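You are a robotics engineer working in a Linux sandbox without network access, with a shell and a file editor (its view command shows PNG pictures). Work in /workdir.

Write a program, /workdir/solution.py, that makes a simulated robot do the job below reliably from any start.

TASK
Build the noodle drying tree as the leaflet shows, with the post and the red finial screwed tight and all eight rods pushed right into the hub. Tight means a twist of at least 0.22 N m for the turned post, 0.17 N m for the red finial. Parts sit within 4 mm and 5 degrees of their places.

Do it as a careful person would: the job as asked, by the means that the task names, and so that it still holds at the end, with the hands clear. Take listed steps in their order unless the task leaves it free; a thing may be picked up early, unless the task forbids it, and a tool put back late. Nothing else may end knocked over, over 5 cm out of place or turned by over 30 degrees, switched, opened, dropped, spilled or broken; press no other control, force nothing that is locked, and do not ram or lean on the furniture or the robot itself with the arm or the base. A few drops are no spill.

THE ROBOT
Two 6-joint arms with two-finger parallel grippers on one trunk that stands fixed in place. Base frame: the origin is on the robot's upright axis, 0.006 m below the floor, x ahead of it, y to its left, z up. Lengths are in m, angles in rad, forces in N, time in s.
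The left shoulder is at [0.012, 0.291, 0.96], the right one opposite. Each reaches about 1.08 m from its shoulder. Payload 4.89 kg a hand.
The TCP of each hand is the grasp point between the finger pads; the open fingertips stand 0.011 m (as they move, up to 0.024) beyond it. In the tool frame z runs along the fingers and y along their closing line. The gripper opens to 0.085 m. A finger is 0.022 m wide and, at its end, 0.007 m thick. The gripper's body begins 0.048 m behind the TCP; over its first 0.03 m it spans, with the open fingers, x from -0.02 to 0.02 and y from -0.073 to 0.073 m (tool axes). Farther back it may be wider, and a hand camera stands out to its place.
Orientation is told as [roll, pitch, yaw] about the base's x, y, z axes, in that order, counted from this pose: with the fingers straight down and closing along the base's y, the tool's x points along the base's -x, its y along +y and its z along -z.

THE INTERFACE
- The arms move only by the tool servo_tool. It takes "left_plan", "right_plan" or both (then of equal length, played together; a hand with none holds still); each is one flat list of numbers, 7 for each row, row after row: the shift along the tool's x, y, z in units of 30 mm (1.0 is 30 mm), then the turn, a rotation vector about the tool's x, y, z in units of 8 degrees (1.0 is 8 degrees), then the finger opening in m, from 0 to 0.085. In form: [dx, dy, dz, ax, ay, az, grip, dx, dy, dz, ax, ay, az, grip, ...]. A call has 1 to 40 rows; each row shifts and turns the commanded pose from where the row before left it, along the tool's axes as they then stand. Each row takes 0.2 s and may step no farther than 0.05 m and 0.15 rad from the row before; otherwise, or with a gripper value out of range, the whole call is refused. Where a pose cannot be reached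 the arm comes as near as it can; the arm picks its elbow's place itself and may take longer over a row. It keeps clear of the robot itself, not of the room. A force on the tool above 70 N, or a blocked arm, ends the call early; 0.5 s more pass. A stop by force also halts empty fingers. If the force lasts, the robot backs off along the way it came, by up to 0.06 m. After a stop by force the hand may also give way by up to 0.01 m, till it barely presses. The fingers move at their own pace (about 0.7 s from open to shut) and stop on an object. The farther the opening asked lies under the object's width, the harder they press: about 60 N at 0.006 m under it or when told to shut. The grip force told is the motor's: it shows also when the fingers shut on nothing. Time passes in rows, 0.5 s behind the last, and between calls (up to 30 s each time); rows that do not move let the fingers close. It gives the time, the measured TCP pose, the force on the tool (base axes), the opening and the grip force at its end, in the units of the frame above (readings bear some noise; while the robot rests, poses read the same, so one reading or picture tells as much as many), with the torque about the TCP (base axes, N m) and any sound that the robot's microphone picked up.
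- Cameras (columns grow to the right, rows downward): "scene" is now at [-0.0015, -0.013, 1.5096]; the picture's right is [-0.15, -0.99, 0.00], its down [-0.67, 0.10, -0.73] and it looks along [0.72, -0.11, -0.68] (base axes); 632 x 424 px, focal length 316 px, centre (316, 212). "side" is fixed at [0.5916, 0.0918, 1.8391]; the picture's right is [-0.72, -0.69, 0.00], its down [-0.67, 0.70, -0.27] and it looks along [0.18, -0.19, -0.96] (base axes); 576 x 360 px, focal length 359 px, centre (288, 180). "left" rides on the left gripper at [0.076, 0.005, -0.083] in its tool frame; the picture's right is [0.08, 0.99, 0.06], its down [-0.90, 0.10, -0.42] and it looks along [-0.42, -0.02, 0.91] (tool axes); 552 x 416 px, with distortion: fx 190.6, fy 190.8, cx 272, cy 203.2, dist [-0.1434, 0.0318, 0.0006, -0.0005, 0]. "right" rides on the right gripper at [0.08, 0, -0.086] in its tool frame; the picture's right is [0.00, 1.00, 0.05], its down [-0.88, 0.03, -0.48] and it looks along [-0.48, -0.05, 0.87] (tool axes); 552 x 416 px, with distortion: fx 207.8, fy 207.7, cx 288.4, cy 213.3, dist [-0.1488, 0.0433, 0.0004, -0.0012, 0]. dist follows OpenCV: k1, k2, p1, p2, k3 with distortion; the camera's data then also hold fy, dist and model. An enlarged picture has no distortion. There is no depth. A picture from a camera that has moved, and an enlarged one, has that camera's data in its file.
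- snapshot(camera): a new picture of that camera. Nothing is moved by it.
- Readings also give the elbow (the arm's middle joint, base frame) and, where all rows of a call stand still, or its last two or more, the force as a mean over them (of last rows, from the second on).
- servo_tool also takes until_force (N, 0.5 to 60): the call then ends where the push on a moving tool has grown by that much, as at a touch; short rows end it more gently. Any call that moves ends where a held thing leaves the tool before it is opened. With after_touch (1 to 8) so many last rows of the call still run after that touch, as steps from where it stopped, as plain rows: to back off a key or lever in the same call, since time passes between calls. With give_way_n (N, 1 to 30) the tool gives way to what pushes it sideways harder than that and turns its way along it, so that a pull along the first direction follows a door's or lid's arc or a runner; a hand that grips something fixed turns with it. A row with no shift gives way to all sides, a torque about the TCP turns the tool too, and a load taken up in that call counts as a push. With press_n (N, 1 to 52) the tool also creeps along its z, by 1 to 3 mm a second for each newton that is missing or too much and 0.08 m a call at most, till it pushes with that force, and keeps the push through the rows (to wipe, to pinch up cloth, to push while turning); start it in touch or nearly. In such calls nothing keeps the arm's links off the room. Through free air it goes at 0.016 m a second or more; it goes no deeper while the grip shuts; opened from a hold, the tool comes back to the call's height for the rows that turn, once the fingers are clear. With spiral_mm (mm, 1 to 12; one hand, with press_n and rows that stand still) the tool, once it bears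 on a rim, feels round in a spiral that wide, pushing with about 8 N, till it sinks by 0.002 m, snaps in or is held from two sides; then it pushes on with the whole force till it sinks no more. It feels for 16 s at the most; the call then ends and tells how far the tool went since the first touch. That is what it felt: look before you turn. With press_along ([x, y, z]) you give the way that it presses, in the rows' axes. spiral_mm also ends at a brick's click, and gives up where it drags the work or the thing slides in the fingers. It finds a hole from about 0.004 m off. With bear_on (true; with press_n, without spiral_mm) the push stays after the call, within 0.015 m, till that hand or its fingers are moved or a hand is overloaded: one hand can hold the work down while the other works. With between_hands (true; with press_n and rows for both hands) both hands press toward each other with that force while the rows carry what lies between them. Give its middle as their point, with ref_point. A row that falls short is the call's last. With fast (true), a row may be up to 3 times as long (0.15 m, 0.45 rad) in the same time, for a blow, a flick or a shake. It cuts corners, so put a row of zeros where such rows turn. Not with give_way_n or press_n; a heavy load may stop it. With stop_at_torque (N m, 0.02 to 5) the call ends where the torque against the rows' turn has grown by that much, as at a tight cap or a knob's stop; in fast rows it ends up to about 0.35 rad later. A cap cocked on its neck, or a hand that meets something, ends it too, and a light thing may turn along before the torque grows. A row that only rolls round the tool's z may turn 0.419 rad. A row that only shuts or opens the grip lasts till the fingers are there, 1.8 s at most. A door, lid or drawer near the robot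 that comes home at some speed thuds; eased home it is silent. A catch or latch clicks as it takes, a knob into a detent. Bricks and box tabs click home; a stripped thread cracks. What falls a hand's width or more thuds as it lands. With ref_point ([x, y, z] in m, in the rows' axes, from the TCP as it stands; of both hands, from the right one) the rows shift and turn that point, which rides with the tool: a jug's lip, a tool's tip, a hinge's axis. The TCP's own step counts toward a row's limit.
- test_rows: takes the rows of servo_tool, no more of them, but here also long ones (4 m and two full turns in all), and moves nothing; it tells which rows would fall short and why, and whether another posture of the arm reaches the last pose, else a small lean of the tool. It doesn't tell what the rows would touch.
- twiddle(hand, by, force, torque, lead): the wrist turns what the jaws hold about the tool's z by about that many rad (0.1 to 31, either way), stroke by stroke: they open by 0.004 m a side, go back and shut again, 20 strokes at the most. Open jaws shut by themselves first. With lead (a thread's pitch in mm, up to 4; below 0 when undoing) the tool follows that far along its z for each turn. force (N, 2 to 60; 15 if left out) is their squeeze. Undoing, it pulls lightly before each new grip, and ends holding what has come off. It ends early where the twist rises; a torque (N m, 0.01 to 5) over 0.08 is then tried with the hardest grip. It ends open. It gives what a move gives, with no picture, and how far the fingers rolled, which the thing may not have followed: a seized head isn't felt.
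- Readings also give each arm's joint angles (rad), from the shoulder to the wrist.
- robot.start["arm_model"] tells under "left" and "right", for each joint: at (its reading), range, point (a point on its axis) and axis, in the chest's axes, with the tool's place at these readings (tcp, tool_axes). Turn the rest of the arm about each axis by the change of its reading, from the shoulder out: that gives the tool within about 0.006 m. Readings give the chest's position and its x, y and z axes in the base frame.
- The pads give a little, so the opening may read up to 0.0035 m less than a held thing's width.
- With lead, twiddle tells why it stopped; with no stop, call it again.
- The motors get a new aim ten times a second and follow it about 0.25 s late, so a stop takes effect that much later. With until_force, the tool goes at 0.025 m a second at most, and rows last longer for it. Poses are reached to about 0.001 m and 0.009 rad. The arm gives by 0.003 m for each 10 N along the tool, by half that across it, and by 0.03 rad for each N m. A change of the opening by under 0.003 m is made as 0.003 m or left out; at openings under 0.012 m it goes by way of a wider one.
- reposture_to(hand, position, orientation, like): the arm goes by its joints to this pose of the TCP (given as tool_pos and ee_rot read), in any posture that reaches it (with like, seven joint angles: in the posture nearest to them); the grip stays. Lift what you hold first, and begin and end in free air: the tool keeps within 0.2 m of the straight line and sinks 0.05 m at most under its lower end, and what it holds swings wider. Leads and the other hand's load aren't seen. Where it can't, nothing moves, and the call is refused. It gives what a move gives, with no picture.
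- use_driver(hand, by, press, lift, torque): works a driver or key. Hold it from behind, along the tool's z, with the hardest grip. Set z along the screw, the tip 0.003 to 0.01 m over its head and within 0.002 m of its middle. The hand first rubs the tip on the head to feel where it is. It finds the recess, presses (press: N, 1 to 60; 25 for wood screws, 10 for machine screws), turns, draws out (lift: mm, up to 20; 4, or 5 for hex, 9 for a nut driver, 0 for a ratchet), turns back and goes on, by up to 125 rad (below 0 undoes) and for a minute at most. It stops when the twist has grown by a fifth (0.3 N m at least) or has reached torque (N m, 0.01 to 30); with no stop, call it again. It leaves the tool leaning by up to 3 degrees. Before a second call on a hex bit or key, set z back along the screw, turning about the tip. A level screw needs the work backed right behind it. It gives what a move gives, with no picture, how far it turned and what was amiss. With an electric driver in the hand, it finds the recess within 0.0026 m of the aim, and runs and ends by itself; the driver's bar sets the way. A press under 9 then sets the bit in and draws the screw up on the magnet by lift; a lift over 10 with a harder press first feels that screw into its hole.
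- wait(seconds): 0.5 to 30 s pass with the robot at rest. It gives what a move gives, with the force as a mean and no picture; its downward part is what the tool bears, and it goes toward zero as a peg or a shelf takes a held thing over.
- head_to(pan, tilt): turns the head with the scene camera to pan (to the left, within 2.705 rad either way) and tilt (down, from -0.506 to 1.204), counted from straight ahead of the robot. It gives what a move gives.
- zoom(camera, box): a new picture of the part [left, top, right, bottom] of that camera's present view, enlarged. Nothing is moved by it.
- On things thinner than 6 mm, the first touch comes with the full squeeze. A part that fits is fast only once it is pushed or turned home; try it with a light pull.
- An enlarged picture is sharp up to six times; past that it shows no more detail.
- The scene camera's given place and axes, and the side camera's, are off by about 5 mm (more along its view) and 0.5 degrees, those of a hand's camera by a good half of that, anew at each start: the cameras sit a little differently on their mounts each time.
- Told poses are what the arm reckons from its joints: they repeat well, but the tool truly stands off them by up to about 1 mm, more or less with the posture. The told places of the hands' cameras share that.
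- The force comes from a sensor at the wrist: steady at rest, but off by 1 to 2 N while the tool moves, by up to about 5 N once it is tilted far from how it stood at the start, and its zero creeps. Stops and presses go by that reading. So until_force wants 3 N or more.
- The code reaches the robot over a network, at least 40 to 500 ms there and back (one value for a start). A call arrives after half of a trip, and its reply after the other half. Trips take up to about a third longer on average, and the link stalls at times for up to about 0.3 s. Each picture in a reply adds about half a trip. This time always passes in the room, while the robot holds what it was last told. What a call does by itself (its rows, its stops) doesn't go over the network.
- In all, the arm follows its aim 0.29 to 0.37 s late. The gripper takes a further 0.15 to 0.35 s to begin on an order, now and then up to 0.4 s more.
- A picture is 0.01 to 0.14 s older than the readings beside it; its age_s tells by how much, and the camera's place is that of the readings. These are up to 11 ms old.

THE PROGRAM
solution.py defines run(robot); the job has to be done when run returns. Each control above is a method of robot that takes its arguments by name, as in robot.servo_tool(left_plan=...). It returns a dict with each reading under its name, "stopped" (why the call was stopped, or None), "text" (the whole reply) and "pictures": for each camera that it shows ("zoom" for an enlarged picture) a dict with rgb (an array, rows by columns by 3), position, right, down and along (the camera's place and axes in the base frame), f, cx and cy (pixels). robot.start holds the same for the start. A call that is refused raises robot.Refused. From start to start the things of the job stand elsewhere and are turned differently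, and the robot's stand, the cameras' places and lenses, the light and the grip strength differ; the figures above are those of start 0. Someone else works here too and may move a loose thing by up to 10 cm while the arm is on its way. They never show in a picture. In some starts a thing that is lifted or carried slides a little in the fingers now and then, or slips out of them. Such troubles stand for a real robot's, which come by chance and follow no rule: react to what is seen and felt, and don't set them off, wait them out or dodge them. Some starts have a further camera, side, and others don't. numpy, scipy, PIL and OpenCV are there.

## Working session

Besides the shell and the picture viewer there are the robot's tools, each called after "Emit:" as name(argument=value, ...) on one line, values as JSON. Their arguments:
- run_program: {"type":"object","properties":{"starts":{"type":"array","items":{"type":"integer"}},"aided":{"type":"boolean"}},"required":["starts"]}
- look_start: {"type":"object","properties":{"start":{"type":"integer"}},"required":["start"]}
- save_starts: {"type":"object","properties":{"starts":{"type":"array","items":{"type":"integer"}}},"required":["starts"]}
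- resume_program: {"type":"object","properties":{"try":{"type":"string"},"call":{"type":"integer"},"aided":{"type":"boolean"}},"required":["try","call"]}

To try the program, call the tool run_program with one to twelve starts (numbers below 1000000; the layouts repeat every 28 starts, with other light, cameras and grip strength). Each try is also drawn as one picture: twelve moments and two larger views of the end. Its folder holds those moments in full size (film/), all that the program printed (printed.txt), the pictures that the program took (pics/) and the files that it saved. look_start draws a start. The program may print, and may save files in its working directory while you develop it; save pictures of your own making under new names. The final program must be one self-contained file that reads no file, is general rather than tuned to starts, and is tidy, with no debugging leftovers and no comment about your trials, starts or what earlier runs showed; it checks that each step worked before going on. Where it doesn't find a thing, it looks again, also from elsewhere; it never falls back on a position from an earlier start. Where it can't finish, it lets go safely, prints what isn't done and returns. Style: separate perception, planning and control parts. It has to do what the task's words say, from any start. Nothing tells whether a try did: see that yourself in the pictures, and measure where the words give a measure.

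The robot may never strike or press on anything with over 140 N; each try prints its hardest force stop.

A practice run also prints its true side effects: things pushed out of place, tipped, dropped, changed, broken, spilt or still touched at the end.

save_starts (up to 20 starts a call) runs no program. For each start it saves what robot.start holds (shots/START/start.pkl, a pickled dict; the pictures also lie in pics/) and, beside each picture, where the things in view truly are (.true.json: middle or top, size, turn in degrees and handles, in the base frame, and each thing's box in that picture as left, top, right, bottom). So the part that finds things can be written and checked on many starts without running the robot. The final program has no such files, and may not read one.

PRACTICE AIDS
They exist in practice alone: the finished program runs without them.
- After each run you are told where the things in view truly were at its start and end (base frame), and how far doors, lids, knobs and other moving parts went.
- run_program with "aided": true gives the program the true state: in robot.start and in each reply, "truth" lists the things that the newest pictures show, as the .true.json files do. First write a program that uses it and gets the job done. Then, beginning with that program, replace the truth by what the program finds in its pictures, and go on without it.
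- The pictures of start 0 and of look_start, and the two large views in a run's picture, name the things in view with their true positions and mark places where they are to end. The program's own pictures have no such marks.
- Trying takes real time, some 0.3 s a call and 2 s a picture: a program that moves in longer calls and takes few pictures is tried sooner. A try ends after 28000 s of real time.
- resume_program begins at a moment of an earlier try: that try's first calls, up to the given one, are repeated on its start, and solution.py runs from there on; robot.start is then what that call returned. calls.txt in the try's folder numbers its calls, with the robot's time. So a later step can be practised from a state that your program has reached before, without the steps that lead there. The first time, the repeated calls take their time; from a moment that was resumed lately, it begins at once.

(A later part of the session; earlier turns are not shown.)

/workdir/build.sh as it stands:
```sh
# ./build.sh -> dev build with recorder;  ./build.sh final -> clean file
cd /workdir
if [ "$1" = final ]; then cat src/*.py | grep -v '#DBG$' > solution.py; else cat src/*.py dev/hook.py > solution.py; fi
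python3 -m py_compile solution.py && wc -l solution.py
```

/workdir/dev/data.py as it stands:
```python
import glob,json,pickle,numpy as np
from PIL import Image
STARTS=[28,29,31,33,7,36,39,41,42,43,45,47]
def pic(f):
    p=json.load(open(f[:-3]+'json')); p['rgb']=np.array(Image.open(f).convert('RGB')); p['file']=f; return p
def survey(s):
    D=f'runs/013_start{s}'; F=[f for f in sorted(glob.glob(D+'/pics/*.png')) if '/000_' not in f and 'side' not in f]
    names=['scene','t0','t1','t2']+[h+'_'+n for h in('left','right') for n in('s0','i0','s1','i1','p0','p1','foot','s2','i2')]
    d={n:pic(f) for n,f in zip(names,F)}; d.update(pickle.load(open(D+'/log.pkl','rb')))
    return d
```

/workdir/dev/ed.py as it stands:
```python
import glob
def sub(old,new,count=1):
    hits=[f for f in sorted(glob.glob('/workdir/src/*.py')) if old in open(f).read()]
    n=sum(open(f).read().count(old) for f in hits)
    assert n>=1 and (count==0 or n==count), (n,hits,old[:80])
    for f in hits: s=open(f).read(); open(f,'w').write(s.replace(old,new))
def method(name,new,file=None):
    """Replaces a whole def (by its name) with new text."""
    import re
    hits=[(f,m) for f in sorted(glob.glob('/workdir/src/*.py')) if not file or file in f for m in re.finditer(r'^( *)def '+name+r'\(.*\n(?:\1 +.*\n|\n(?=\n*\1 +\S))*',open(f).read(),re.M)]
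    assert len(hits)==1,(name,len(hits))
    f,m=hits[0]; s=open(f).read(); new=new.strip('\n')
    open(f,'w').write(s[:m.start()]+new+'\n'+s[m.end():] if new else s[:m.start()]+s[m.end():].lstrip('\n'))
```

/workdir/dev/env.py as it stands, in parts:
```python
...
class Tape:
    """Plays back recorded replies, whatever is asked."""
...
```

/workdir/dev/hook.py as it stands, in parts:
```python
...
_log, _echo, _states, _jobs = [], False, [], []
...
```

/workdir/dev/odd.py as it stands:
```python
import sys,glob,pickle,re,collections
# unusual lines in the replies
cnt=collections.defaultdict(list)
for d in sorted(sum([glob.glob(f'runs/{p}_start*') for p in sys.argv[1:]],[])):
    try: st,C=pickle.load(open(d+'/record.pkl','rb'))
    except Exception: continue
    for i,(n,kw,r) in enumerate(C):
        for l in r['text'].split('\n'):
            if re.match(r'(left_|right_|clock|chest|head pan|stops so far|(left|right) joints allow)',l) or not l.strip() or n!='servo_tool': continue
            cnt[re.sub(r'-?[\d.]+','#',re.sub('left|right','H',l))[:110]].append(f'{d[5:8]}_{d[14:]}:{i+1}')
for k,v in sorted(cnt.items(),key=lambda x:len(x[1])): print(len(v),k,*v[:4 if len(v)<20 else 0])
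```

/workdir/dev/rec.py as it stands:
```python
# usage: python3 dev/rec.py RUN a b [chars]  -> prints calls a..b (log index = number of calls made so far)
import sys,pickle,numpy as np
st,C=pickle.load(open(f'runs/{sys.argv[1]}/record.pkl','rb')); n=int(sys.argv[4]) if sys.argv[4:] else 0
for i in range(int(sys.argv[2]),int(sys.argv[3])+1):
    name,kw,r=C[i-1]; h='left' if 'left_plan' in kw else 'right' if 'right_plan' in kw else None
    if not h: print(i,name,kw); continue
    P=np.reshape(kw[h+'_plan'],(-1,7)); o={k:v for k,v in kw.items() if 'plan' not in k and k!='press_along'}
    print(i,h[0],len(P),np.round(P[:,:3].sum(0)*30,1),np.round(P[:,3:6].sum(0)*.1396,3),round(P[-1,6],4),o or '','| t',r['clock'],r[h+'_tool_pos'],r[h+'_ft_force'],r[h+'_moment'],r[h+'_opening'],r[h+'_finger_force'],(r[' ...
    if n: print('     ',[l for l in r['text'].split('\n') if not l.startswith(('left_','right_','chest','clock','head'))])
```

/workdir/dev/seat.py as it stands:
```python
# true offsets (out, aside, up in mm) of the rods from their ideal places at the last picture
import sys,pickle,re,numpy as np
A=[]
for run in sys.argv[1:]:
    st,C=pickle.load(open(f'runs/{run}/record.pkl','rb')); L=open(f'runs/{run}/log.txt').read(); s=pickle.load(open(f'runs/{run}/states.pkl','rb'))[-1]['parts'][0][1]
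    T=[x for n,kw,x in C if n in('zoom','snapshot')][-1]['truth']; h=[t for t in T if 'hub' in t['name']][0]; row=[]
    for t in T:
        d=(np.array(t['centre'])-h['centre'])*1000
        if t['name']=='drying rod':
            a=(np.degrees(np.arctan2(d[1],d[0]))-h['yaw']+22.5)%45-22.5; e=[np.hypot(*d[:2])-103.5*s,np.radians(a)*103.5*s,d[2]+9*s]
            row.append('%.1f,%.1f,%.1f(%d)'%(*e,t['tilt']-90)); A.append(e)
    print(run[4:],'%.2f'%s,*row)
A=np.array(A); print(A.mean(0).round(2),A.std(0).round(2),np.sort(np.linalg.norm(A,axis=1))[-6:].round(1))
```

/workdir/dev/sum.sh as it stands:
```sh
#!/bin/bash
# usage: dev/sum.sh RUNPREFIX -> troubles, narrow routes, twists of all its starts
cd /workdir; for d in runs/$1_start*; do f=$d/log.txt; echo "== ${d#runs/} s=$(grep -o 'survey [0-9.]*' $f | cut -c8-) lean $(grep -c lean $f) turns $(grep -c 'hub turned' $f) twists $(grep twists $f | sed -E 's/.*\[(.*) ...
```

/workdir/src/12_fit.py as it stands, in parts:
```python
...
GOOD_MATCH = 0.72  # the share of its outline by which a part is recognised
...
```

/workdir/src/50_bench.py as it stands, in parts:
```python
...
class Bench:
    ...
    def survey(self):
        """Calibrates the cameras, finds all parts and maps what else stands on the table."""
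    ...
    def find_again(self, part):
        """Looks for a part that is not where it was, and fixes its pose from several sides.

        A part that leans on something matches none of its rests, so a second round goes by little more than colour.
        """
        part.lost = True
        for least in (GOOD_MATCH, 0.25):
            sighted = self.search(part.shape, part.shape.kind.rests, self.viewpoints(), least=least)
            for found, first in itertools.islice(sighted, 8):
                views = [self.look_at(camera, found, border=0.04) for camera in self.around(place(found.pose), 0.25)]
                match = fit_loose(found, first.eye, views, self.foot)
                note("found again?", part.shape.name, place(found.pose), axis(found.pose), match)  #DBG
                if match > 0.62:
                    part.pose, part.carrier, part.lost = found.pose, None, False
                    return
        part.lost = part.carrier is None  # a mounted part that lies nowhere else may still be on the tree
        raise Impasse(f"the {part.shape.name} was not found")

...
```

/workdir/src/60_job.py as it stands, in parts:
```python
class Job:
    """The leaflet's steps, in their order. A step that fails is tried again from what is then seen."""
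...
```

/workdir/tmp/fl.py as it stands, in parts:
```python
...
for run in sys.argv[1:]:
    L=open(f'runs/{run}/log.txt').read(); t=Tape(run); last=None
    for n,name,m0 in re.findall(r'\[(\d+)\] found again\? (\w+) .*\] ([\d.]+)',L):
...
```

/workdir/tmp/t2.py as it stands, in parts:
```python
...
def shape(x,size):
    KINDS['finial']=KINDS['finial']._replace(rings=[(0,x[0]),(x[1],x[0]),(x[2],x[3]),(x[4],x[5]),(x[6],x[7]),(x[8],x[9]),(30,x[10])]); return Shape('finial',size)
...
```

```bash
cd /workdir && python3 - <<'EOF'
import sys; sys.path.insert(0,'dev')
from ed import *
sub('if match > 0.62:','if match > GOOD_MATCH:')
EOF
cat > tmp/rs.py <<'EOF'
import sys; sys.path.insert(0,'dev')
from env import *
import env,gc
cs=env.colour_share; seen=[]
def spy(p,v):
    r=cs(p,v); p.share=r; return r
env.colour_share=spy
for run in sys.argv[1:]:
    t=Tape(run); j=Job(t); n=int([l for l in open(f'runs/{run}/log.txt') if 'survey' in l][0].split(']')[0][1:]); t.stop=n
    try: j.bench.survey(); print(run,t.i,n,' '.join('%s%.2f'%(p.shape.name[0],getattr(p,'share',0)) for p in j.bench.parts[1:]))
    except Exception as e: print(run,'EXC',repr(e))
    env._jobs.clear(); gc.collect()
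EOF
(python3 tmp/rs.py 031_start{101,102,103,112,113} 034_start{119,121} > tmp/o1 2>&1 & python3 tmp/rs.py 031_start{114,115,116,117,118} 034_start{122,123,125} > tmp/o2 2>&1; wait); cat tmp/o1 tmp/o2
python3 dev/resume.py 034_start119 $(python3 dev/rec.py 034_start119 58 64 | grep -v -E "zoom|snapshot" | tail -1 | cut -d' ' -f1) 'job.withdraw(); job.persist(job.fit_post)'; python3 dev/rec.py 034_start119 60 65 | cut -c1-100
```

```text
031_start101 43 43 p0.82 h0.98 f0.98 r0.77 r0.81 r0.77 r0.81 r0.80 r0.61 r0.55 r0.65 b0.99
031_start102 44 44 p0.81 h0.89 f1.00 r0.95 r0.94 r0.98 r0.97 r0.85 r0.94 r0.76 r0.85 b1.00
031_start103 44 44 p0.74 h1.00 f0.98 r0.77 r0.71 r0.72 r0.58 r0.56 r0.67 r0.68 r0.61 b0.98
031_start112 44 44 p0.86 h0.96 f0.99 r0.92 r0.84 r0.91 r0.76 r0.83 r0.91 r0.80 r0.77 b0.99
031_start113 44 44 p0.85 h0.96 f0.99 r0.88 r0.80 r0.93 r0.83 r0.87 r0.92 r0.84 r0.79 b1.00
034_start119 45 45 p0.90 h0.79 f1.00 r0.85 r0.95 r0.96 r0.89 r0.97 r0.98 r0.99 r0.99 b1.00
034_start121 44 44 p0.93 h0.77 f1.00 r0.97 r0.90 r0.93 r0.90 r0.99 r0.99 r1.00 r0.99 b1.00
031_start114 44 44 p0.75 h0.98 f0.98 r0.86 r0.78 r0.77 r0.74 r0.55 r0.72 r0.65 r0.54 b0.98
031_start115 43 43 p0.60 h0.98 f0.98 r0.85 r0.81 r0.86 r0.73 r0.74 r0.82 r0.90 r0.72 b0.98
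031_start116 45 45 p0.87 h0.91 f1.00 r0.99 r0.93 r0.96 r0.90 r0.93 r0.96 r0.95 r0.92 b0.99
031_start117 44 44 p0.83 h0.89 f0.99 r0.77 r0.82 r0.88 r0.76 r0.85 r0.90 r0.91 r0.93 b1.00
031_start118 51 51 p0.94 h0.86 f1.00 r0.87 r0.91 r0.98 r0.92 r0.87 r0.91 r0.93 r0.97 b0.95
034_start122 44 44 p0.78 h0.99 f0.99 r0.76 r0.61 r0.72 r0.62 r0.78 r0.68 r0.74 r0.81 b0.98
034_start123 43 43 p0.72 h0.96 f0.99 r0.68 r0.64 r0.75 r0.78 r0.69 r0.77 r0.77 r0.74 b1.00
034_start125 58 58 p0.95 h0.89 f1.00 r0.83 r0.70 r0.96 r0.74 r0.80 r0.95 r0.94 r0.77 b0.99
2176 solution.py
60 l 3 [-0.  0.  0.] [-0. -0. -0.] 0.04  | t 88.4 [0.6604, 0.0102, 1.1169] [-0.1, -0.9, 0.3] [0.11, 
61 l 3 [ -0.4   0.2 -40.4] [ 0.001 -0.003  0.003] 0.04  | t 89.6 [0.6605, 0.0397, 1.1458] [-0.1, -0.
62 zoom {'camera': 'right', 'box': [59, 131, 436, 416]}
63 l 14 [ -20.7  287.5 -209.7] [-0.499 -0.422  1.434] 0.04  | t 93.5 [0.4599, 0.3786, 1.2098] [-0.2,
64 r 3 [ 11.9 -58.    0.7] [-0.006 -0.     0.   ] 0.0277  | t 95.2 [0.6073, -0.0042, 1.1744] [2.5, -
65 r 21 [-130.8  512.2  285.5] [-0.586  0.836  0.19 ] 0.0277 {'until_force': 9} | t 123.8 [1.0645, -
```

Emit:
resume_program(try="runs/034_start119", call=64, aided=true)

```text
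start 119: the program ran to its end; ended at 347 s after 101 calls; force stops 0; side effects: the hand isn't clear of tree post; picture: runs/035_start119/film.png
truly, at the start (base frame, m): marble foot middle [0.735, 0.192, 0.747], turned -83.0 degrees; eight-sided hub middle [0.9, -0.022, 0.754], turned 36.0 degrees; drying rod middle [0.731, 0.472, 0.756], turned 54.0 degrees; drying rod middle [0.707, 0.439, 0.756], turned 54.0 degrees; drying rod middle [0.68, 0.401, 0.756], turned 54.0 degrees; drying rod middle [0.656, 0.368, 0.756], turned 54.0 degrees; drying rod middle [0.731, -0.122, 0.756], turned -86.0 degrees; drying rod middle [0.733, -0.166, 0.756], turned 94.0 degrees; drying rod middle [0.736, -0.209, 0.756], turned 94.0 degrees; drying rod middle [0.739, -0.253, 0.756], turned -86.0 degrees; turned post middle [0.911, 0.479, 0.751], turned 110.0 degrees; red finial middle [0.745, 0.062, 0.747], turned 67.0 degrees; rod rest middle [0.734, -0.186, 0.745], turned -86.0 degrees; rod rest middle [0.694, 0.42, 0.745], turned -126.0 degrees; post block middle [0.864, 0.394, 0.744], turned -22.0 degrees; chick peas tin middle [0.545, 0.605, 0.786], turned 25.0 degrees
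truly, at the end (base frame, m): marble foot middle [0.735, 0.192, 0.747], turned -83.0 degrees; eight-sided hub middle [0.9, -0.022, 0.754], turned 36.0 degrees; drying rod middle [0.731, 0.472, 0.756], turned 54.0 degrees; drying rod middle [0.707, 0.439, 0.756], turned 54.0 degrees; drying rod middle [0.68, 0.401, 0.756], turned 54.0 degrees; drying rod middle [0.656, 0.368, 0.756], turned 54.0 degrees; drying rod middle [0.731, -0.122, 0.756], turned -86.0 degrees; drying rod middle [0.733, -0.166, 0.756], turned 94.0 degrees; drying rod middle [0.736, -0.209, 0.756], turned 94.0 degrees; drying rod middle [0.739, -0.253, 0.756], turned -86.0 degrees; turned post middle [0.735, 0.192, 0.86], turned -8.0 degrees; red finial middle [0.745, 0.062, 0.747], turned 67.0 degrees; rod rest middle [0.694, 0.42, 0.745], turned -126.0 degrees; post block middle [0.864, 0.394, 0.744], turned -22.0 degrees; leaflet middle [1.11, 0.295, 0.866], turned -76.0 degrees; rod rest middle [0.734, -0.186, 0.745], turned -86.0 degrees
calls 101 cpu 11 MB 375
```

```bash
cd /workdir && grep -v -E "stroke|closed|twists" runs/035_start119/log.txt | cut -c1-150 | head -30; python3 dev/rec.py 035_start119 1 8 | cut -c1-220; python3 dev/odd.py 035 | cut -c1-150
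```

```text
[14] found again? post [0.913 0.125 0.75 ] [-0.497 -0.868 -0.014] 0.9457
[14] take post left cost 4.217 at [-0.006  0.    -0.045] [ 0.609  0.    -0.793] tool [ 0.398  0.696 -0.597]
[16] lying post 0.9421 [-0.056 -0.82  -0.008]
[18] reach left [-0.043 -0.827 -0.009] [1.4 0.8 0.1] None
[21] held post 0.8108 [ 1.6 -1.   3.2] [-0.012  0.007  0.01 ]
[21] mounting cost 2.283 [ 0.611 -0.065 -0.789]
[23] tree [1.] [ 1.4  0.1 -0. ]
[24] held post 0.8701 [-2.5  0.7  2.6] [ 0.006  0.021 -0.004]
[27] joint [0.869 1.    0.99  1.   ] [-2.6  0.3 -0.4] [-0.042 -0.132  0.129] [-0.003 -0.029  0.   ]
[29] push [0.  0.3 5.4] [ 0.  -0.5  0.3] True
[30] push [0.  0.3 5.4] [ 0.5 -0.4  0.3] True
[32] pull [0. 0. 0.] [-0.4 -0.2  0. ] True
[33] pull [0. 0. 0.] [-0.9 -0.3 -0.5] True
[35] screw left 0.62 -5 0.03566 [ 0.  0. -1.]
[37] tree [0.994 0.979] [-1.291  0.235 -0.251]
[39] reach left [-1.291  0.235 -0.251] [0.156 0.012 0.463] None
[97]   force [-1.6  0.4  6.5]
[101] tight, gap left 0
1 r 14 [-46.9 241.8 346.4] [-0.206  0.468 -0.14 ] 0.0277  | t 99.7 [0.8839, 0.0758, 0.8322] [1.3, 0.7, -6.1] [0.37, -0.09, 0.11] 0.0353 78.5 
2 r 21 [-33.1   0.1  23. ] [-0.002  0.     0.   ] 0.0277 {'until_force': 4} | t 103.8 [0.8839, 0.0756, 0.8031] [1.6, 0.3, -4.7] [0.55, -0.2, 0.14] 0.0353 78.3 stopped in row 18 (right 
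3 r 3 [-0.  0. -0.] [-0.  0.  0.] 0.0463  | t 105.5 [0.8839, 0.0756, 0.8031] [1.6, 0.9, -5.1] [0.43, -0.13, 0.13] 0.0469 0.0 
4 r 3 [ -0.2  -0.1 -40.2] [-0.001  0.004 -0.005] 0.0463  | t 106.8 [0.8671, 0.0469, 0.8257] [2.3, 1.1, -5.5] [0.47, -0.08, 0.14] 0.0469 0.1 
5 r 21 [ 131.4 -170.1 -570.8] [ 0.527 -0.327 -2.191] 0.0463  | t 111.7 [0.4591, -0.3778, 1.2097] [-0.1, 0.3, 0.4] [-0.04, -0.02, -0.03] 0.0469 0.0 
6 snapshot {'camera': 'scene'}
7 zoom {'camera': 'scene', 'box': [275, 142, 380, 213]}
8 l 12 [-415.3   11.9   85.1] [ 0.201 -0.145  0.063] 0.085  | t 116.7 [0.8852, 0.3655, 1.153] [-0.6, 0.2, 0.1] [-0.03, -0.07, 0.01] 0.0851 0.1 
1 stopped in row # (H hand): the torque grew by the amount asked; the commanded pose is now the measured one 035_119:69
5 stopped in row # (H hand): the force on the tool changed by as much as was asked; the commanded pose now lies  035_119:2 035_119:29 035_119:30 035_1
```

```bash
cd /workdir && ./build.sh && cp -r src tmp/src_036
```

```text
2176 solution.py
```

Emit:
run_program(starts=[126,127,128,129,130,131,140,141,142,143,144,145], aided=true)

```text
start 126: the program ran to its end; ended at 894 s after 432 calls; force stops 0; side effects: none; picture: runs/036_start126/film.png
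truly, at the start (base frame, m): 
truly, at the end (base frame, m): marble foot middle [0.821, -0.041, 0.764], turned -110.0 degrees; eight-sided hub middle [0.821, -0.041, 0.948], turned -67.0 degrees; drying rod middle [0.913, -0.003, 0.938], turned 114.0 degrees; drying rod middle [0.858, 0.051, 0.938], turned 158.0 degrees; drying rod middle [0.78, 0.05, 0.937], turned -156.0 degrees; drying rod middle [0.73, -0.082, 0.937], turned -65.0 degrees; drying rod middle [0.784, -0.134, 0.937], turned -21.0 degrees; drying rod middle [0.728, -0.004, 0.937], turned -111.0 degrees; drying rod middle [0.861, -0.133, 0.937], turned 24.0 degrees; drying rod middle [0.914, -0.077, 0.937], turned 69.0 degrees; turned post middle [0.821, -0.041, 0.874], turned 76.0 degrees; red finial middle [0.821, -0.041, 0.984], turned -23.0 degrees
The noodle drying tree is built.
calls 432 cpu 55 MB 373

start 127: the program ran to its end; ended at 1101 s after 530 calls; force stops 0; side effects: none; picture: runs/036_start127/film.png
truly, at the start (base frame, m): marble foot middle [0.802, 0.225, 0.751], turned -59.0 degrees; eight-sided hub middle [0.914, 0.032, 0.758], turned -160.0 degrees; drying rod middle [0.646, 0.562, 0.76], turned 97.0 degrees; drying rod middle [0.659, 0.498, 0.76], turned 97.0 degrees; drying rod middle [0.665, 0.453, 0.76], turned 97.0 degrees; drying rod middle [0.671, 0.408, 0.76], turned 97.0 degrees; drying rod middle [0.889, -0.089, 0.76], turned 82.0 degrees; drying rod middle [0.882, -0.134, 0.76], turned 82.0 degrees; drying rod middle [0.876, -0.179, 0.76], turned 82.0 degrees; drying rod middle [0.87, -0.224, 0.76], turned 82.0 degrees; turned post middle [0.968, 0.403, 0.755], turned 107.0 degrees; red finial middle [0.806, 0.028,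 0.751], turned -44.0 degrees; rod rest middle [0.662, 0.477, 0.748], turned -83.0 degrees; post block middle [0.868, 0.42, 0.748], turned -75.0 degrees; plum tomatoes tin middle [0.849, 0.559, 0.789], turned -93.0 degrees; rod rest middle [0.879, -0.155, 0.748], turned -98.0 degrees
truly, at the end (base frame, m): marble foot middle [0.803, 0.226, 0.751], turned -60.0 degrees; eight-sided hub middle [0.803, 0.226, 0.949], turned -177.0 degrees; drying rod middle [0.808, 0.119, 0.937], turned 3.0 degrees; drying rod middle [0.731, 0.147, 0.937], turned -42.0 degrees; drying rod middle [0.883, 0.154, 0.937], turned 48.0 degrees; drying rod middle [0.91, 0.232, 0.938], turned 96.0 degrees; drying rod middle [0.798, 0.333, 0.937], turned 2.0 degrees; drying rod middle [0.875, 0.306, 0.938], turned -42.0 degrees; drying rod middle [0.725, 0.299, 0.937], turned -132.0 degrees; drying rod middle [0.696, 0.221, 0.938], turned -87.0 degrees; turned post middle [0.803, 0.226, 0.869], turned 88.0 degrees; red finial middle [0.803, 0.226, 0.987], turned -172.0 degrees
The noodle drying tree is built.
calls 530 cpu 63 MB 392

start 128: the program ran to its end; ended at 1162 s after 511 calls; force stops 0; side effects: none; picture: runs/036_start128/film.png
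truly, at the start (base frame, m): marble foot middle [0.774, 0.184, 0.762], turned -60.0 degrees; eight-sided hub middle [0.925, -0.012, 0.769], turned -100.0 degrees; drying rod middle [0.664, 0.636, 0.771], turned 89.0 degrees; drying rod middle [0.663, 0.591, 0.771], turned 89.0 degrees; drying rod middle [0.663, 0.545, 0.771], turned 89.0 degrees; drying rod middle [0.655, 0.5, 0.771], turned 89.0 degrees; drying rod middle [0.803, -0.135, 0.771], turned 88.0 degrees; drying rod middle [0.806, -0.161, 0.771], turned 89.0 degrees; drying rod middle [0.805, -0.207, 0.771], turned 89.0 degrees; drying rod middle [0.805, -0.253, 0.771], turned 89.0 degrees; turned post middle [0.709, 0.339, 0.765], turned 79.0 degrees; red finial middle [0.786, -0.03, 0.762], turned -101.0 degrees; post block middle [0.763, 0.394, 0.759], turned -22.0 degrees; rod rest middle [0.663, 0.569, 0.759], turned -91.0 degrees; long life milk carton middle [0.938, 0.487, 0.831], turned 156.0 degrees; rod rest middle [0.806, -0.183, 0.759], turned -91.0 degrees
truly, at the end (base frame, m): marble foot middle [0.774, 0.184, 0.762], turned -60.0 degrees; eight-sided hub middle [0.774, 0.184, 0.962], turned -122.0 degrees; drying rod middle [0.682, 0.241, 0.951], turned -122.0 degrees; drying rod middle [0.669, 0.158, 0.95], turned -76.0 degrees; drying rod middle [0.717, 0.091, 0.95], turned -31.0 degrees; drying rod middle [0.8, 0.078, 0.95], turned 15.0 degrees; drying rod middle [0.831, 0.276, 0.951], turned 149.0 degrees; drying rod middle [0.879, 0.209, 0.95], turned 104.0 degrees; drying rod middle [0.75, 0.289, 0.951], turned -166.0 degrees; drying rod middle [0.866, 0.126, 0.95], turned 57.0 degrees; turned post middle [0.774, 0.184, 0.881], turned 119.0 degrees; red finial middle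 [0.774, 0.184, 1.0], turned 113.0 degrees
The noodle drying tree is built.
calls 511 cpu 90 MB 416

start 129: the program ran to its end; ended at 1005 s after 434 calls; force stops 0; side effects: none; picture: runs/036_start129/film.png
truly, at the start (base frame, m): marble foot middle [0.76, 0.262, 0.754], turned 16.0 degrees; eight-sided hub middle [0.95, 0.092, 0.761], turned 63.0 degrees; drying rod middle [0.777, 0.623, 0.763], turned 91.0 degrees; drying rod middle [0.778, 0.578, 0.763], turned 91.0 degrees; drying rod middle [0.779, 0.533, 0.763], turned 91.0 degrees; drying rod middle [0.779, 0.488, 0.763], turned 91.0 degrees; drying rod middle [0.714, -0.13, 0.763], turned 91.0 degrees; drying rod middle [0.73, -0.157, 0.763], turned 91.0 degrees; drying rod middle [0.731, -0.202, 0.763], turned 91.0 degrees; drying rod middle [0.731, -0.247, 0.763], turned 91.0 degrees; turned post middle [0.938, 0.271, 0.758], turned 39.0 degrees; red finial middle [0.788, 0.11, 0.754], turned -74.0 degrees; rod rest middle [0.73, -0.178, 0.752], turned -89.0 degrees; rod rest middle [0.778, 0.557, 0.752], turned -89.0 degrees; potato masher middle [0.951, 0.53, 0.873], turned -164.0 degrees; post block middle [0.933, 0.37, 0.751], turned -89.0 degrees
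truly, at the end (base frame, m): marble foot middle [0.76, 0.262, 0.754], turned 16.0 degrees; eight-sided hub middle [0.76, 0.262, 0.951], turned 44.0 degrees; drying rod middle [0.867, 0.26, 0.939], turned 89.0 degrees; drying rod middle [0.834, 0.185, 0.939], turned 44.0 degrees; drying rod middle [0.684, 0.188, 0.939], turned -45.0 degrees; drying rod middle [0.759, 0.156, 0.939], turned 0.0 degrees; drying rod middle [0.837, 0.336, 0.94], turned 134.0 degrees; drying rod middle [0.762, 0.368, 0.939], turned -2.0 degrees; drying rod middle [0.685, 0.338, 0.94], turned 45.0 degrees; drying rod middle [0.654, 0.263, 0.939], turned -89.0 degrees; turned post middle [0.76, 0.262, 0.871], turned -90.0 degrees; red finial middle [0.76, 0.262, 0.989], turned -149.0 degrees
The noodle drying tree is built.
calls 434 cpu 53 MB 374

start 130: the program ran to its end; ended at 1044 s after 474 calls; force stops 0; side effects: none; picture: runs/036_start130/film.png
truly, at the start (base frame, m): marble foot middle [0.751, 0.187, 0.756], turned -160.0 degrees; eight-sided hub middle [0.89, -0.052, 0.764], turned -85.0 degrees; drying rod middle [0.826, 0.534, 0.765], turned 89.0 degrees; drying rod middle [0.825, 0.487, 0.765], turned 89.0 degrees; drying rod middle [0.825, 0.444, 0.765], turned 89.0 degrees; drying rod middle [0.824, 0.397, 0.765], turned 89.0 degrees; drying rod middle [0.744, -0.154, 0.765], turned -77.0 degrees; drying rod middle [0.754, -0.198, 0.765], turned 103.0 degrees; drying rod middle [0.764, -0.244, 0.765], turned 103.0 degrees; drying rod middle [0.774, -0.286, 0.765], turned 103.0 degrees; turned post middle [0.995, 0.294, 0.76], turned 90.0 degrees; red finial middle [0.685, -0.045, 0.756], turned -140.0 degrees; rod rest middle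 [0.759, -0.221, 0.754], turned -77.0 degrees; rod rest middle [0.825, 0.466, 0.754], turned -91.0 degrees; post block middle [0.927, 0.256, 0.753], turned -92.0 degrees
truly, at the end (base frame, m): marble foot middle [0.751, 0.187, 0.756], turned -160.0 degrees; eight-sided hub middle [0.751, 0.187, 0.953], turned -133.0 degrees; drying rod middle [0.756, 0.081, 0.941], turned 2.0 degrees; drying rod middle [0.824, 0.265, 0.941], turned 137.0 degrees; drying rod middle [0.858, 0.19, 0.941], turned 91.0 degrees; drying rod middle [0.83, 0.114, 0.941], turned 48.0 degrees; drying rod middle [0.748, 0.294, 0.941], turned 2.0 degrees; drying rod middle [0.678, 0.11, 0.942], turned -44.0 degrees; drying rod middle [0.673, 0.26, 0.941], turned -132.0 degrees; drying rod middle [0.645, 0.185, 0.941], turned -89.0 degrees; turned post middle [0.751, 0.187, 0.873], turned 62.0 degrees; red finial middle [0.751, 0.187, 0.991], turned 141.0 degrees
The noodle drying tree is built.
calls 474 cpu 57 MB 379

start 131: the program ran to its end; ended at 1037 s after 452 calls; force stops 0; side effects: none; picture: runs/036_start131/film.png
truly, at the start (base frame, m): marble foot middle [0.818, 0.103, 0.752], turned -4.0 degrees; eight-sided hub middle [0.96, -0.063, 0.759], turned -33.0 degrees; drying rod middle [0.802, 0.47, 0.761], turned 71.0 degrees; drying rod middle [0.787, 0.425, 0.761], turned 71.0 degrees; drying rod middle [0.771, 0.381, 0.761], turned 71.0 degrees; drying rod middle [0.756, 0.336, 0.761], turned 71.0 degrees; drying rod middle [0.797, -0.189, 0.761], turned 115.0 degrees; drying rod middle [0.817, -0.232, 0.761], turned 115.0 degrees; drying rod middle [0.836, -0.275, 0.761], turned 115.0 degrees; drying rod middle [0.856, -0.318,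 0.761], turned 115.0 degrees; turned post middle [0.978, 0.17, 0.756], turned -111.0 degrees; red finial middle [0.795, -0.117, 0.752], turned 119.0 degrees; rod rest middle [0.826, -0.252, 0.749], turned -65.0 degrees; rod rest middle [0.779, 0.404, 0.749], turned -109.0 degrees
truly, at the end (base frame, m): marble foot middle [0.818, 0.103, 0.752], turned -4.0 degrees; eight-sided hub middle [0.818, 0.104, 0.957], turned -10.0 degrees; drying rod middle [0.909, 0.168, 0.946], turned -54.0 degrees; drying rod middle [0.726, 0.04, 0.945], turned -55.0 degrees; drying rod middle [0.837, 0.214, 0.945], turned 170.0 degrees; drying rod middle [0.754, 0.195, 0.945], turned -145.0 degrees; drying rod middle [0.708, 0.123, 0.945], turned -100.0 degrees; drying rod middle [0.798, -0.006, 0.946], turned -10.0 degrees; drying rod middle [0.881, 0.012, 0.945], turned 34.0 degrees; drying rod middle [0.928, 0.085, 0.946], turned 80.0 degrees; turned post middle [0.818, 0.103, 0.874], turned -136.0 degrees; red finial middle [0.818, 0.103, 0.997], turned -104.0 degrees
The noodle drying tree is built.
calls 452 cpu 52 MB 386

start 140: the program ran to its end; ended at 973 s after 477 calls; force stops 0; side effects: none; picture: runs/036_start140/film.png
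truly, at the start (base frame, m): marble foot middle [0.792, -0.066, 0.76], turned 105.0 degrees; eight-sided hub middle [0.978, -0.266, 0.767], turned -57.0 degrees; drying rod middle [0.921, 0.318, 0.769], turned 101.0 degrees; drying rod middle [0.929, 0.277, 0.769], turned 101.0 degrees; drying rod middle [0.937, 0.235, 0.769], turned 101.0 degrees; drying rod middle [0.944, 0.194, 0.769], turned 101.0 degrees; drying rod middle [0.779, -0.415, 0.769], turned 103.0 degrees; drying rod middle [0.788, -0.455, 0.769], turned 103.0 degrees; drying rod middle [0.795, -0.477, 0.769], turned 103.0 degrees; drying rod middle [0.807, -0.535, 0.769], turned 103.0 degrees; turned post middle [1.067, 0.089, 0.764], turned -145.0 degrees; red finial middle [0.792, -0.237, 0.76], turned -178.0 degrees; rod rest middle [0.793, -0.474, 0.758], turned -77.0 degrees; post block middle [0.964, 0.091, 0.758], turned -153.0 degrees; rod rest middle [0.933, 0.256, 0.758], turned -79.0 degrees; tonic water can middle [0.76, -0.741, 0.804], turned 115.0 degrees
truly, at the end (base frame, m): marble foot middle [0.792, -0.066, 0.76], turned 105.0 degrees; eight-sided hub middle [0.792, -0.066, 0.94], turned -90.0 degrees; drying rod middle [0.723, -0.135, 0.93], turned -45.0 degrees; drying rod middle [0.694, -0.066, 0.93], turned -91.0 degrees; drying rod middle [0.723, 0.003, 0.93], turned -136.0 degrees; drying rod middle [0.792, 0.031, 0.93], turned -180.0 degrees; drying rod middle [0.792, -0.164, 0.93], turned 0.0 degrees; drying rod middle [0.862, -0.134, 0.93], turned 46.0 degrees; drying rod middle [0.889, -0.065, 0.93], turned 91.0 degrees; drying rod middle [0.86, 0.003, 0.93], turned 137.0 degrees; turned post middle [0.792, -0.066, 0.867], turned -99.0 degrees; red finial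 middle [0.792, -0.066, 0.975], turned 86.0 degrees
The noodle drying tree is built.
calls 477 cpu 52 MB 402

start 141: the program ran to its end; ended at 937 s after 466 calls; force stops 0; side effects: none; picture: runs/036_start141/film.png
truly, at the start (base frame, m): marble foot middle [0.706, 0.196, 0.755], turned 71.0 degrees; eight-sided hub middle [0.916, -0.033, 0.762], turned 154.0 degrees; drying rod middle [0.867, 0.487, 0.764], turned 121.0 degrees; drying rod middle [0.889, 0.45, 0.764], turned 121.0 degrees; drying rod middle [0.91, 0.415, 0.764], turned 121.0 degrees; drying rod middle [0.932, 0.378, 0.764], turned -59.0 degrees; drying rod middle [0.758, -0.226, 0.764], turned 78.0 degrees; drying rod middle [0.749, -0.268, 0.764], turned 78.0 degrees; drying rod middle [0.741, -0.308, 0.764], turned 78.0 degrees; drying rod middle [0.732, -0.35, 0.764], turned 78.0 degrees; turned post middle [0.96, 0.193, 0.758], turned 125.0 degrees; red finial middle [0.817, 0.015, 0.755], turned 125.0 degrees; rod rest middle [0.745, -0.288, 0.753], turned -102.0 degrees; potato masher middle [0.95, -0.221, 0.875], turned -161.0 degrees
truly, at the end (base frame, m): marble foot middle [0.707, 0.196, 0.755], turned 71.0 degrees; eight-sided hub middle [0.707, 0.196, 0.943], turned -179.0 degrees; drying rod middle [0.778, 0.269, 0.932], turned 136.0 degrees; drying rod middle [0.706, 0.298, 0.932], turned -179.0 degrees; drying rod middle [0.809, 0.199, 0.932], turned 91.0 degrees; drying rod middle [0.636, 0.124, 0.932], turned -45.0 degrees; drying rod middle [0.708, 0.095, 0.932], turned 1.0 degrees; drying rod middle [0.779, 0.125, 0.932], turned 45.0 degrees; drying rod middle [0.605, 0.195, 0.932], turned -90.0 degrees; drying rod middle [0.634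, 0.268, 0.932], turned -135.0 degrees; turned post middle [0.707, 0.196, 0.867], turned 5.0 degrees; red finial middle [0.707, 0.196, 0.979], turned 151.0 degrees
The noodle drying tree is built.
calls 466 cpu 50 MB 379

start 142: the program ran to its end; ended at 955 s after 442 calls; force stops 0; side effects: none; picture: runs/036_start142/film.png
truly, at the start (base frame, m): marble foot middle [0.757, 0.001, 0.755], turned 163.0 degrees; eight-sided hub middle [0.988, -0.148, 0.761], turned -156.0 degrees; drying rod middle [0.93, 0.425, 0.763], turned 49.0 degrees; drying rod middle [0.903, 0.394, 0.763], turned 49.0 degrees; drying rod middle [0.876, 0.363, 0.763], turned 49.0 degrees; drying rod middle [0.849, 0.332, 0.763], turned 49.0 degrees; drying rod middle [0.848, -0.34, 0.763], turned 126.0 degrees; drying rod middle [0.872, -0.373, 0.763], turned 126.0 degrees; drying rod middle [0.895, -0.405, 0.763], turned 126.0 degrees; drying rod middle [0.92, -0.44, 0.763], turned 126.0 degrees; turned post middle [1.02, 0.069, 0.758], turned 64.0 degrees; red finial middle [0.784, -0.178, 0.755], turned 27.0 degrees; chilli sauce bottle middle [0.632, -0.384, 0.826], turned 68.0 degrees; rod rest middle [0.884, -0.389, 0.753], turned -54.0 degrees
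truly, at the end (base frame, m): marble foot middle [0.758, 0.001, 0.755], turned 162.0 degrees; eight-sided hub middle [0.757, 0.001, 0.934], turned 178.0 degrees; drying rod middle [0.854, -0.003, 0.923], turned 89.0 degrees; drying rod middle [0.828, 0.067, 0.923], turned -47.0 degrees; drying rod middle [0.761, 0.098, 0.923], turned -3.0 degrees; drying rod middle [0.686, -0.065, 0.923], turned -47.0 degrees; drying rod middle [0.823, -0.07, 0.923], turned -138.0 degrees; drying rod middle [0.754, -0.096, 0.923], turned 177.0 degrees; drying rod middle [0.66, 0.005, 0.924], turned 87.0 degrees; drying rod middle [0.69, 0.072, 0.923], turned -136.0 degrees; turned post middle [0.758, 0.001, 0.861], turned -93.0 degrees; red finial middle [0.758, 0.001, 0.969], turned -17.0 degrees; chilli sauce bottle middle [0.632, -0.384, 0.826], turned 68.0 degrees
The noodle drying tree is built.
calls 442 cpu 43 MB 406

start 143: the program ran to its end; ended at 966 s after 460 calls; force stops 0; side effects: none; picture: runs/036_start143/film.png
truly, at the start (base frame, m): marble foot middle [0.828, 0.031, 0.752], turned -110.0 degrees; eight-sided hub middle [0.882, -0.15, 0.759], turned -89.0 degrees; drying rod middle [0.768, 0.38, 0.761], turned 119.0 degrees; drying rod middle [0.789, 0.342, 0.761], turned 119.0 degrees; drying rod middle [0.81, 0.304, 0.761], turned 119.0 degrees; drying rod middle [0.831, 0.266, 0.761], turned -61.0 degrees; drying rod middle [0.712, -0.25, 0.761], turned 106.0 degrees; drying rod middle [0.724, -0.291, 0.761], turned 106.0 degrees; drying rod middle [0.736, -0.333, 0.761], turned 106.0 degrees; drying rod middle [0.748, -0.375, 0.761], turned 106.0 degrees; turned post middle [1.037, 0.277, 0.756], turned 123.0 degrees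; red finial middle [0.795, -0.179, 0.752], turned 19.0 degrees; rod rest middle [0.73, -0.311, 0.749], turned -74.0 degrees
truly, at the end (base frame, m): marble foot middle [0.828, 0.031, 0.752], turned -111.0 degrees; eight-sided hub middle [0.828, 0.031, 0.941], turned -153.0 degrees; drying rod middle [0.78, 0.123, 0.931], turned -152.0 degrees; drying rod middle [0.736, -0.015, 0.93], turned -63.0 degrees; drying rod middle [0.859, 0.129, 0.93], turned 163.0 degrees; drying rod middle [0.92, 0.078, 0.93], turned 118.0 degrees; drying rod middle [0.73, 0.063, 0.93], turned -108.0 degrees; drying rod middle [0.795, -0.066, 0.93], turned -18.0 degrees; drying rod middle [0.876, -0.059, 0.931], turned 28.0 degrees; drying rod middle [0.926, 0.001, 0.931], turned 72.0 degrees; turned post middle [0.828, 0.031, 0.865], turned 37.0 degrees; red finial middle [0.828, 0.031, 0.978], turned 53.0 degrees
The noodle drying tree is built.
calls 460 cpu 59 MB 386

start 144: the program ran to its end; ended at 1007 s after 477 calls; force stops 0; side effects: none; picture: runs/036_start144/film.png
truly, at the start (base frame, m): marble foot middle [0.723, 0.13, 0.762], turned 128.0 degrees; eight-sided hub middle [0.973, -0.061, 0.768], turned -86.0 degrees; drying rod middle [0.783, 0.43, 0.77], turned 109.0 degrees; drying rod middle [0.796, 0.391, 0.77], turned 109.0 degrees; drying rod middle [0.81, 0.352, 0.77], turned 109.0 degrees; drying rod middle [0.824, 0.313, 0.77], turned 109.0 degrees; drying rod middle [0.838, -0.241, 0.77], turned 71.0 degrees; drying rod middle [0.824, -0.28, 0.77], turned 71.0 degrees; drying rod middle [0.811, -0.319, 0.77], turned 71.0 degrees; drying rod middle [0.798, -0.358, 0.77], turned 71.0 degrees; turned post middle [0.96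, 0.207, 0.765], turned -99.0 degrees; red finial middle [0.719, -0.071, 0.762], turned 20.0 degrees; potato masher middle [0.636, 0.515, 0.882], turned -72.0 degrees; rod rest middle [0.803, 0.373, 0.759], turned -71.0 degrees; post block middle [0.891, 0.177, 0.759], turned -77.0 degrees
truly, at the end (base frame, m): marble foot middle [0.724, 0.131, 0.762], turned 128.0 degrees; eight-sided hub middle [0.723, 0.131, 0.942], turned -87.0 degrees; drying rod middle [0.788, 0.204, 0.931], turned 139.0 degrees; drying rod middle [0.821, 0.136, 0.931], turned -87.0 degrees; drying rod middle [0.718, 0.228, 0.931], turned -176.0 degrees; drying rod middle [0.651, 0.197, 0.931], turned -132.0 degrees; drying rod middle [0.626, 0.125, 0.932], turned -87.0 degrees; drying rod middle [0.658, 0.058, 0.931], turned -40.0 degrees; drying rod middle [0.796, 0.066, 0.932], turned 48.0 degrees; drying rod middle [0.728, 0.034, 0.931], turned 3.0 degrees; turned post middle [0.724, 0.131, 0.869], turned -9.0 degrees; red finial middle [0.724, 0.131, 0.976], turned 62.0 degrees; potato masher middle [0.636, 0.515, 0.882], turned -72.0 degrees
The noodle drying tree is built.
calls 477 cpu 58 MB 378

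start 145: the program ran to its end; ended at 975 s after 470 calls; force stops 0; side effects: none; picture: runs/036_start145/film.png
truly, at the start (base frame, m): marble foot middle [0.803, 0.069, 0.756], turned 174.0 degrees; eight-sided hub middle [0.956, -0.112, 0.762], turned 140.0 degrees; drying rod middle [0.985, 0.423, 0.764], turned 60.0 degrees; drying rod middle [0.965, 0.388, 0.764], turned 60.0 degrees; drying rod middle [0.945, 0.354, 0.764], turned 60.0 degrees; drying rod middle [0.924, 0.317, 0.764], turned 60.0 degrees; drying rod middle [0.938, -0.252, 0.764], turned -78.0 degrees; drying rod middle [0.946, -0.292, 0.764], turned 102.0 degrees; drying rod middle [0.954, -0.33, 0.764], turned 102.0 degrees; drying rod middle [0.963, -0.372, 0.764], turned 102.0 degrees; turned post middle [1.028, 0.1, 0.759], turned 45.0 degrees; red finial middle [0.837, -0.125, 0.756], turned -67.0 degrees
truly, at the end (base frame, m): marble foot middle [0.803, 0.073, 0.756], turned 156.0 degrees; eight-sided hub middle [0.803, 0.073, 0.934], turned 134.0 degrees; drying rod middle [0.9, 0.071, 0.925], turned 91.0 degrees; drying rod middle [0.873, 0.14, 0.924], turned 134.0 degrees; drying rod middle [0.803, 0.17, 0.924], turned 180.0 degrees; drying rod middle [0.735, 0.142, 0.924], turned -135.0 degrees; drying rod middle [0.706, 0.074, 0.924], turned 89.0 degrees; drying rod middle [0.735, 0.004, 0.924], turned -43.0 degrees; drying rod middle [0.802, -0.024, 0.924], turned -1.0 degrees; drying rod middle [0.87, 0.003, 0.924], turned 43.0 degrees; turned post middle [0.803, 0.073, 0.862], turned 4.0 degrees; red finial middle [0.803, 0.073, 0.969], turned 146.0 degrees
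The noodle drying tree is built.
calls 470 cpu 45 MB 383
```

```bash
cd /workdir && dev/sum.sh 036 2>/dev/null | cut -c1-150; python3 dev/odd.py 036 | cut -c1-150; python3 dev/seat.py $(cd runs; ls -d 036_*) | tail -1; grep -E "stroke|twists|force|screw |tight" runs/036_start145/log.txt | cut -c1-420
```

```text
== 036_start126 s=0.9562 lean 0 turns 0 twists 32(0.24 0.25 0.41) 28(0.17 0.16 0.4) 
== 036_start127 s=1.032 lean 1 turns 0 twists 35(0.39 0.48 0.67) 19(0.17 0.16 0.48) 
[60] TROUBLE the right hand did not get hold of the post
[70] TROUBLE the right hand did not get hold of the post
[87] TROUBLE the right hand did not get hold of the post
route@70:12.9 
== 036_start128 s=1.039 lean 0 turns 0 twists 28(0.18 0.19 0.38) 33(0.17 0.27 0.34) 
[52] TROUBLE the left hand was stopped on its way: the held thing left the tool; the commanded pose 
== 036_start129 s=1.022 lean 2 turns 0 twists 22(0.28 0.31 0.35) 9(0.16 0.17 0.42) 
== 036_start130 s=1.022 lean 0 turns 0 twists 34(0.25 0.32 0.41) 20(0.16 0.18 0.33) 
== 036_start131 s=1.072 lean 0 turns 0 twists 37(0.35 0.43 0.88) 31(0.22 0.23 0.49) 
== 036_start140 s=0.9334 lean 0 turns 0 twists 34(0.24 0.25 0.4) 31(0.21 0.2 0.41) 
== 036_start141 s=0.9779 lean 0 turns 0 twists 42(0.45 0.48 0.52) 36(0.19 0.22 0.37) 
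== 036_start142 s=0.9308 lean 0 turns 0 twists 29(0.23 0.32 0.56) 19(0.17 0.17 0.37) 
== 036_start143 s=0.987 lean 0 turns 0 twists 25(0.17 0.19 0.33) 38(0.17 0.27 0.33) 
== 036_start144 s=0.9378 lean 0 turns 0 twists 37(0.25 0.25 0.43) 27(0.14 0.15 0.33) 
== 036_start145 s=0.9293 lean 0 turns 0 twists 20(0.17 0.17 0.45) 54(0.26 0.4 0.53) 
[291] TROUBLE the rod is no longer held as planned
1 heard: thud 036_128:52
1 stopped in row # (H hand): the held thing H the tool; the commanded pose is now the measured one 036_128:52
24 stopped in row # (H hand): the torque grew by the amount asked; the commanded pose is now the measured one
334 stopped in row # (H hand): the force on the tool changed by as much as was asked; the commanded pose now lies 
[ 0.7   0.15 -2.15] [0.43 0.87 0.53] [3.3 3.3 3.3 3.4 3.4 3.4]
[71] first stroke 5.013 [ 0.2 -0.9  6.5] None
[75] screw left 0.03808 -5 0.03345 [ 0.  0. -1.]
[82] stroke -5.003 0.01373 [-0.5  4.5  0.6] [-0.532 -0.013  0.   ] False
[87] stroke -5.002 0.02195 [-0.5  4.  -0.4] [-0.109  0.043  0.   ] False
[92] stroke -5.002 0.009913 [ 0.  -0.1 -5.8] [ 0.476 -0.471  0.   ] False
[98] stroke -5.008 0.0325 [-3.7  2.7 -0.3] [-0.52   0.239  0.   ] False
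[103] stroke -5.003 0.03 [-0.5 -0.1 -2.7] [ 0.137 -0.113  0.   ] False
[108] stroke -1.916 -0.119 [-1.3  1.3 -0.2] [ 0.565 -0.137  0.   ] True
[133]   force [3.2 0.2 4.5]
[135]   twists [0.   0.13 0.14 0.16 0.14 0.16 0.16 0.16 0.16 0.17 0.17 0.18 0.18 0.17 0.17 0.15 0.17 0.17 0.17 0.45] drift 0.0004539
[137] tight, gap left 0
[175] first stroke 6.721 [ 1.1 -2.2  5.9] None
[179] screw left 0.04619 -5 0.03526 [ 0.  0. -1.]
[187] stroke -5 -0.0292 [-0.7  0.7 -2.2] [1.239 0.314 0.   ] False
[192] stroke -4.997 0.01883 [ 4.4  2.5 -0.3] [0.9 2.5 0. ] False
[197] stroke -5.006 0.009282 [-2.4 -2.  -4.1] [-0.127 -0.895  0.   ] False
[202] stroke -5.004 0.0529 [-2.9  1.2 -5.8] [-1.8 -0.2  0. ] False
[208] stroke -5.004 0.0005197 [5.  2.7 0.2] [-0.1  1.5  0. ] False
[213] stroke -5.002 -0.0007857 [ 2.1 -0.4 -2.1] [-0.515  0.277  0.   ] False
[218] stroke -4.093 -0.1706 [0.4 0.5 0.1] [-0.74   0.019  0.   ] True
[277]   force [0.2 0.6 4.1]
[279]   twists [0.   0.12 0.15 0.15 0.16 0.15 0.16 0.15 0.16 0.17 0.16 0.17 0.17 0.16 0.16 0.16 0.16 0.16 0.22 0.23 0.24 0.22 0.24 0.24 0.23 0.23 0.24 0.24 0.25 0.26 0.21 0.23 0.23 0.23 0.26 0.24 0.27 0.24 0.25 0.28 0.28 0.32 0.26 0.27 0.27 0.26 0.27 0.3  0.28 0.24 0.29 0.26 0.4  0.53] drift -0.009311
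[281] tight, gap left 0
```

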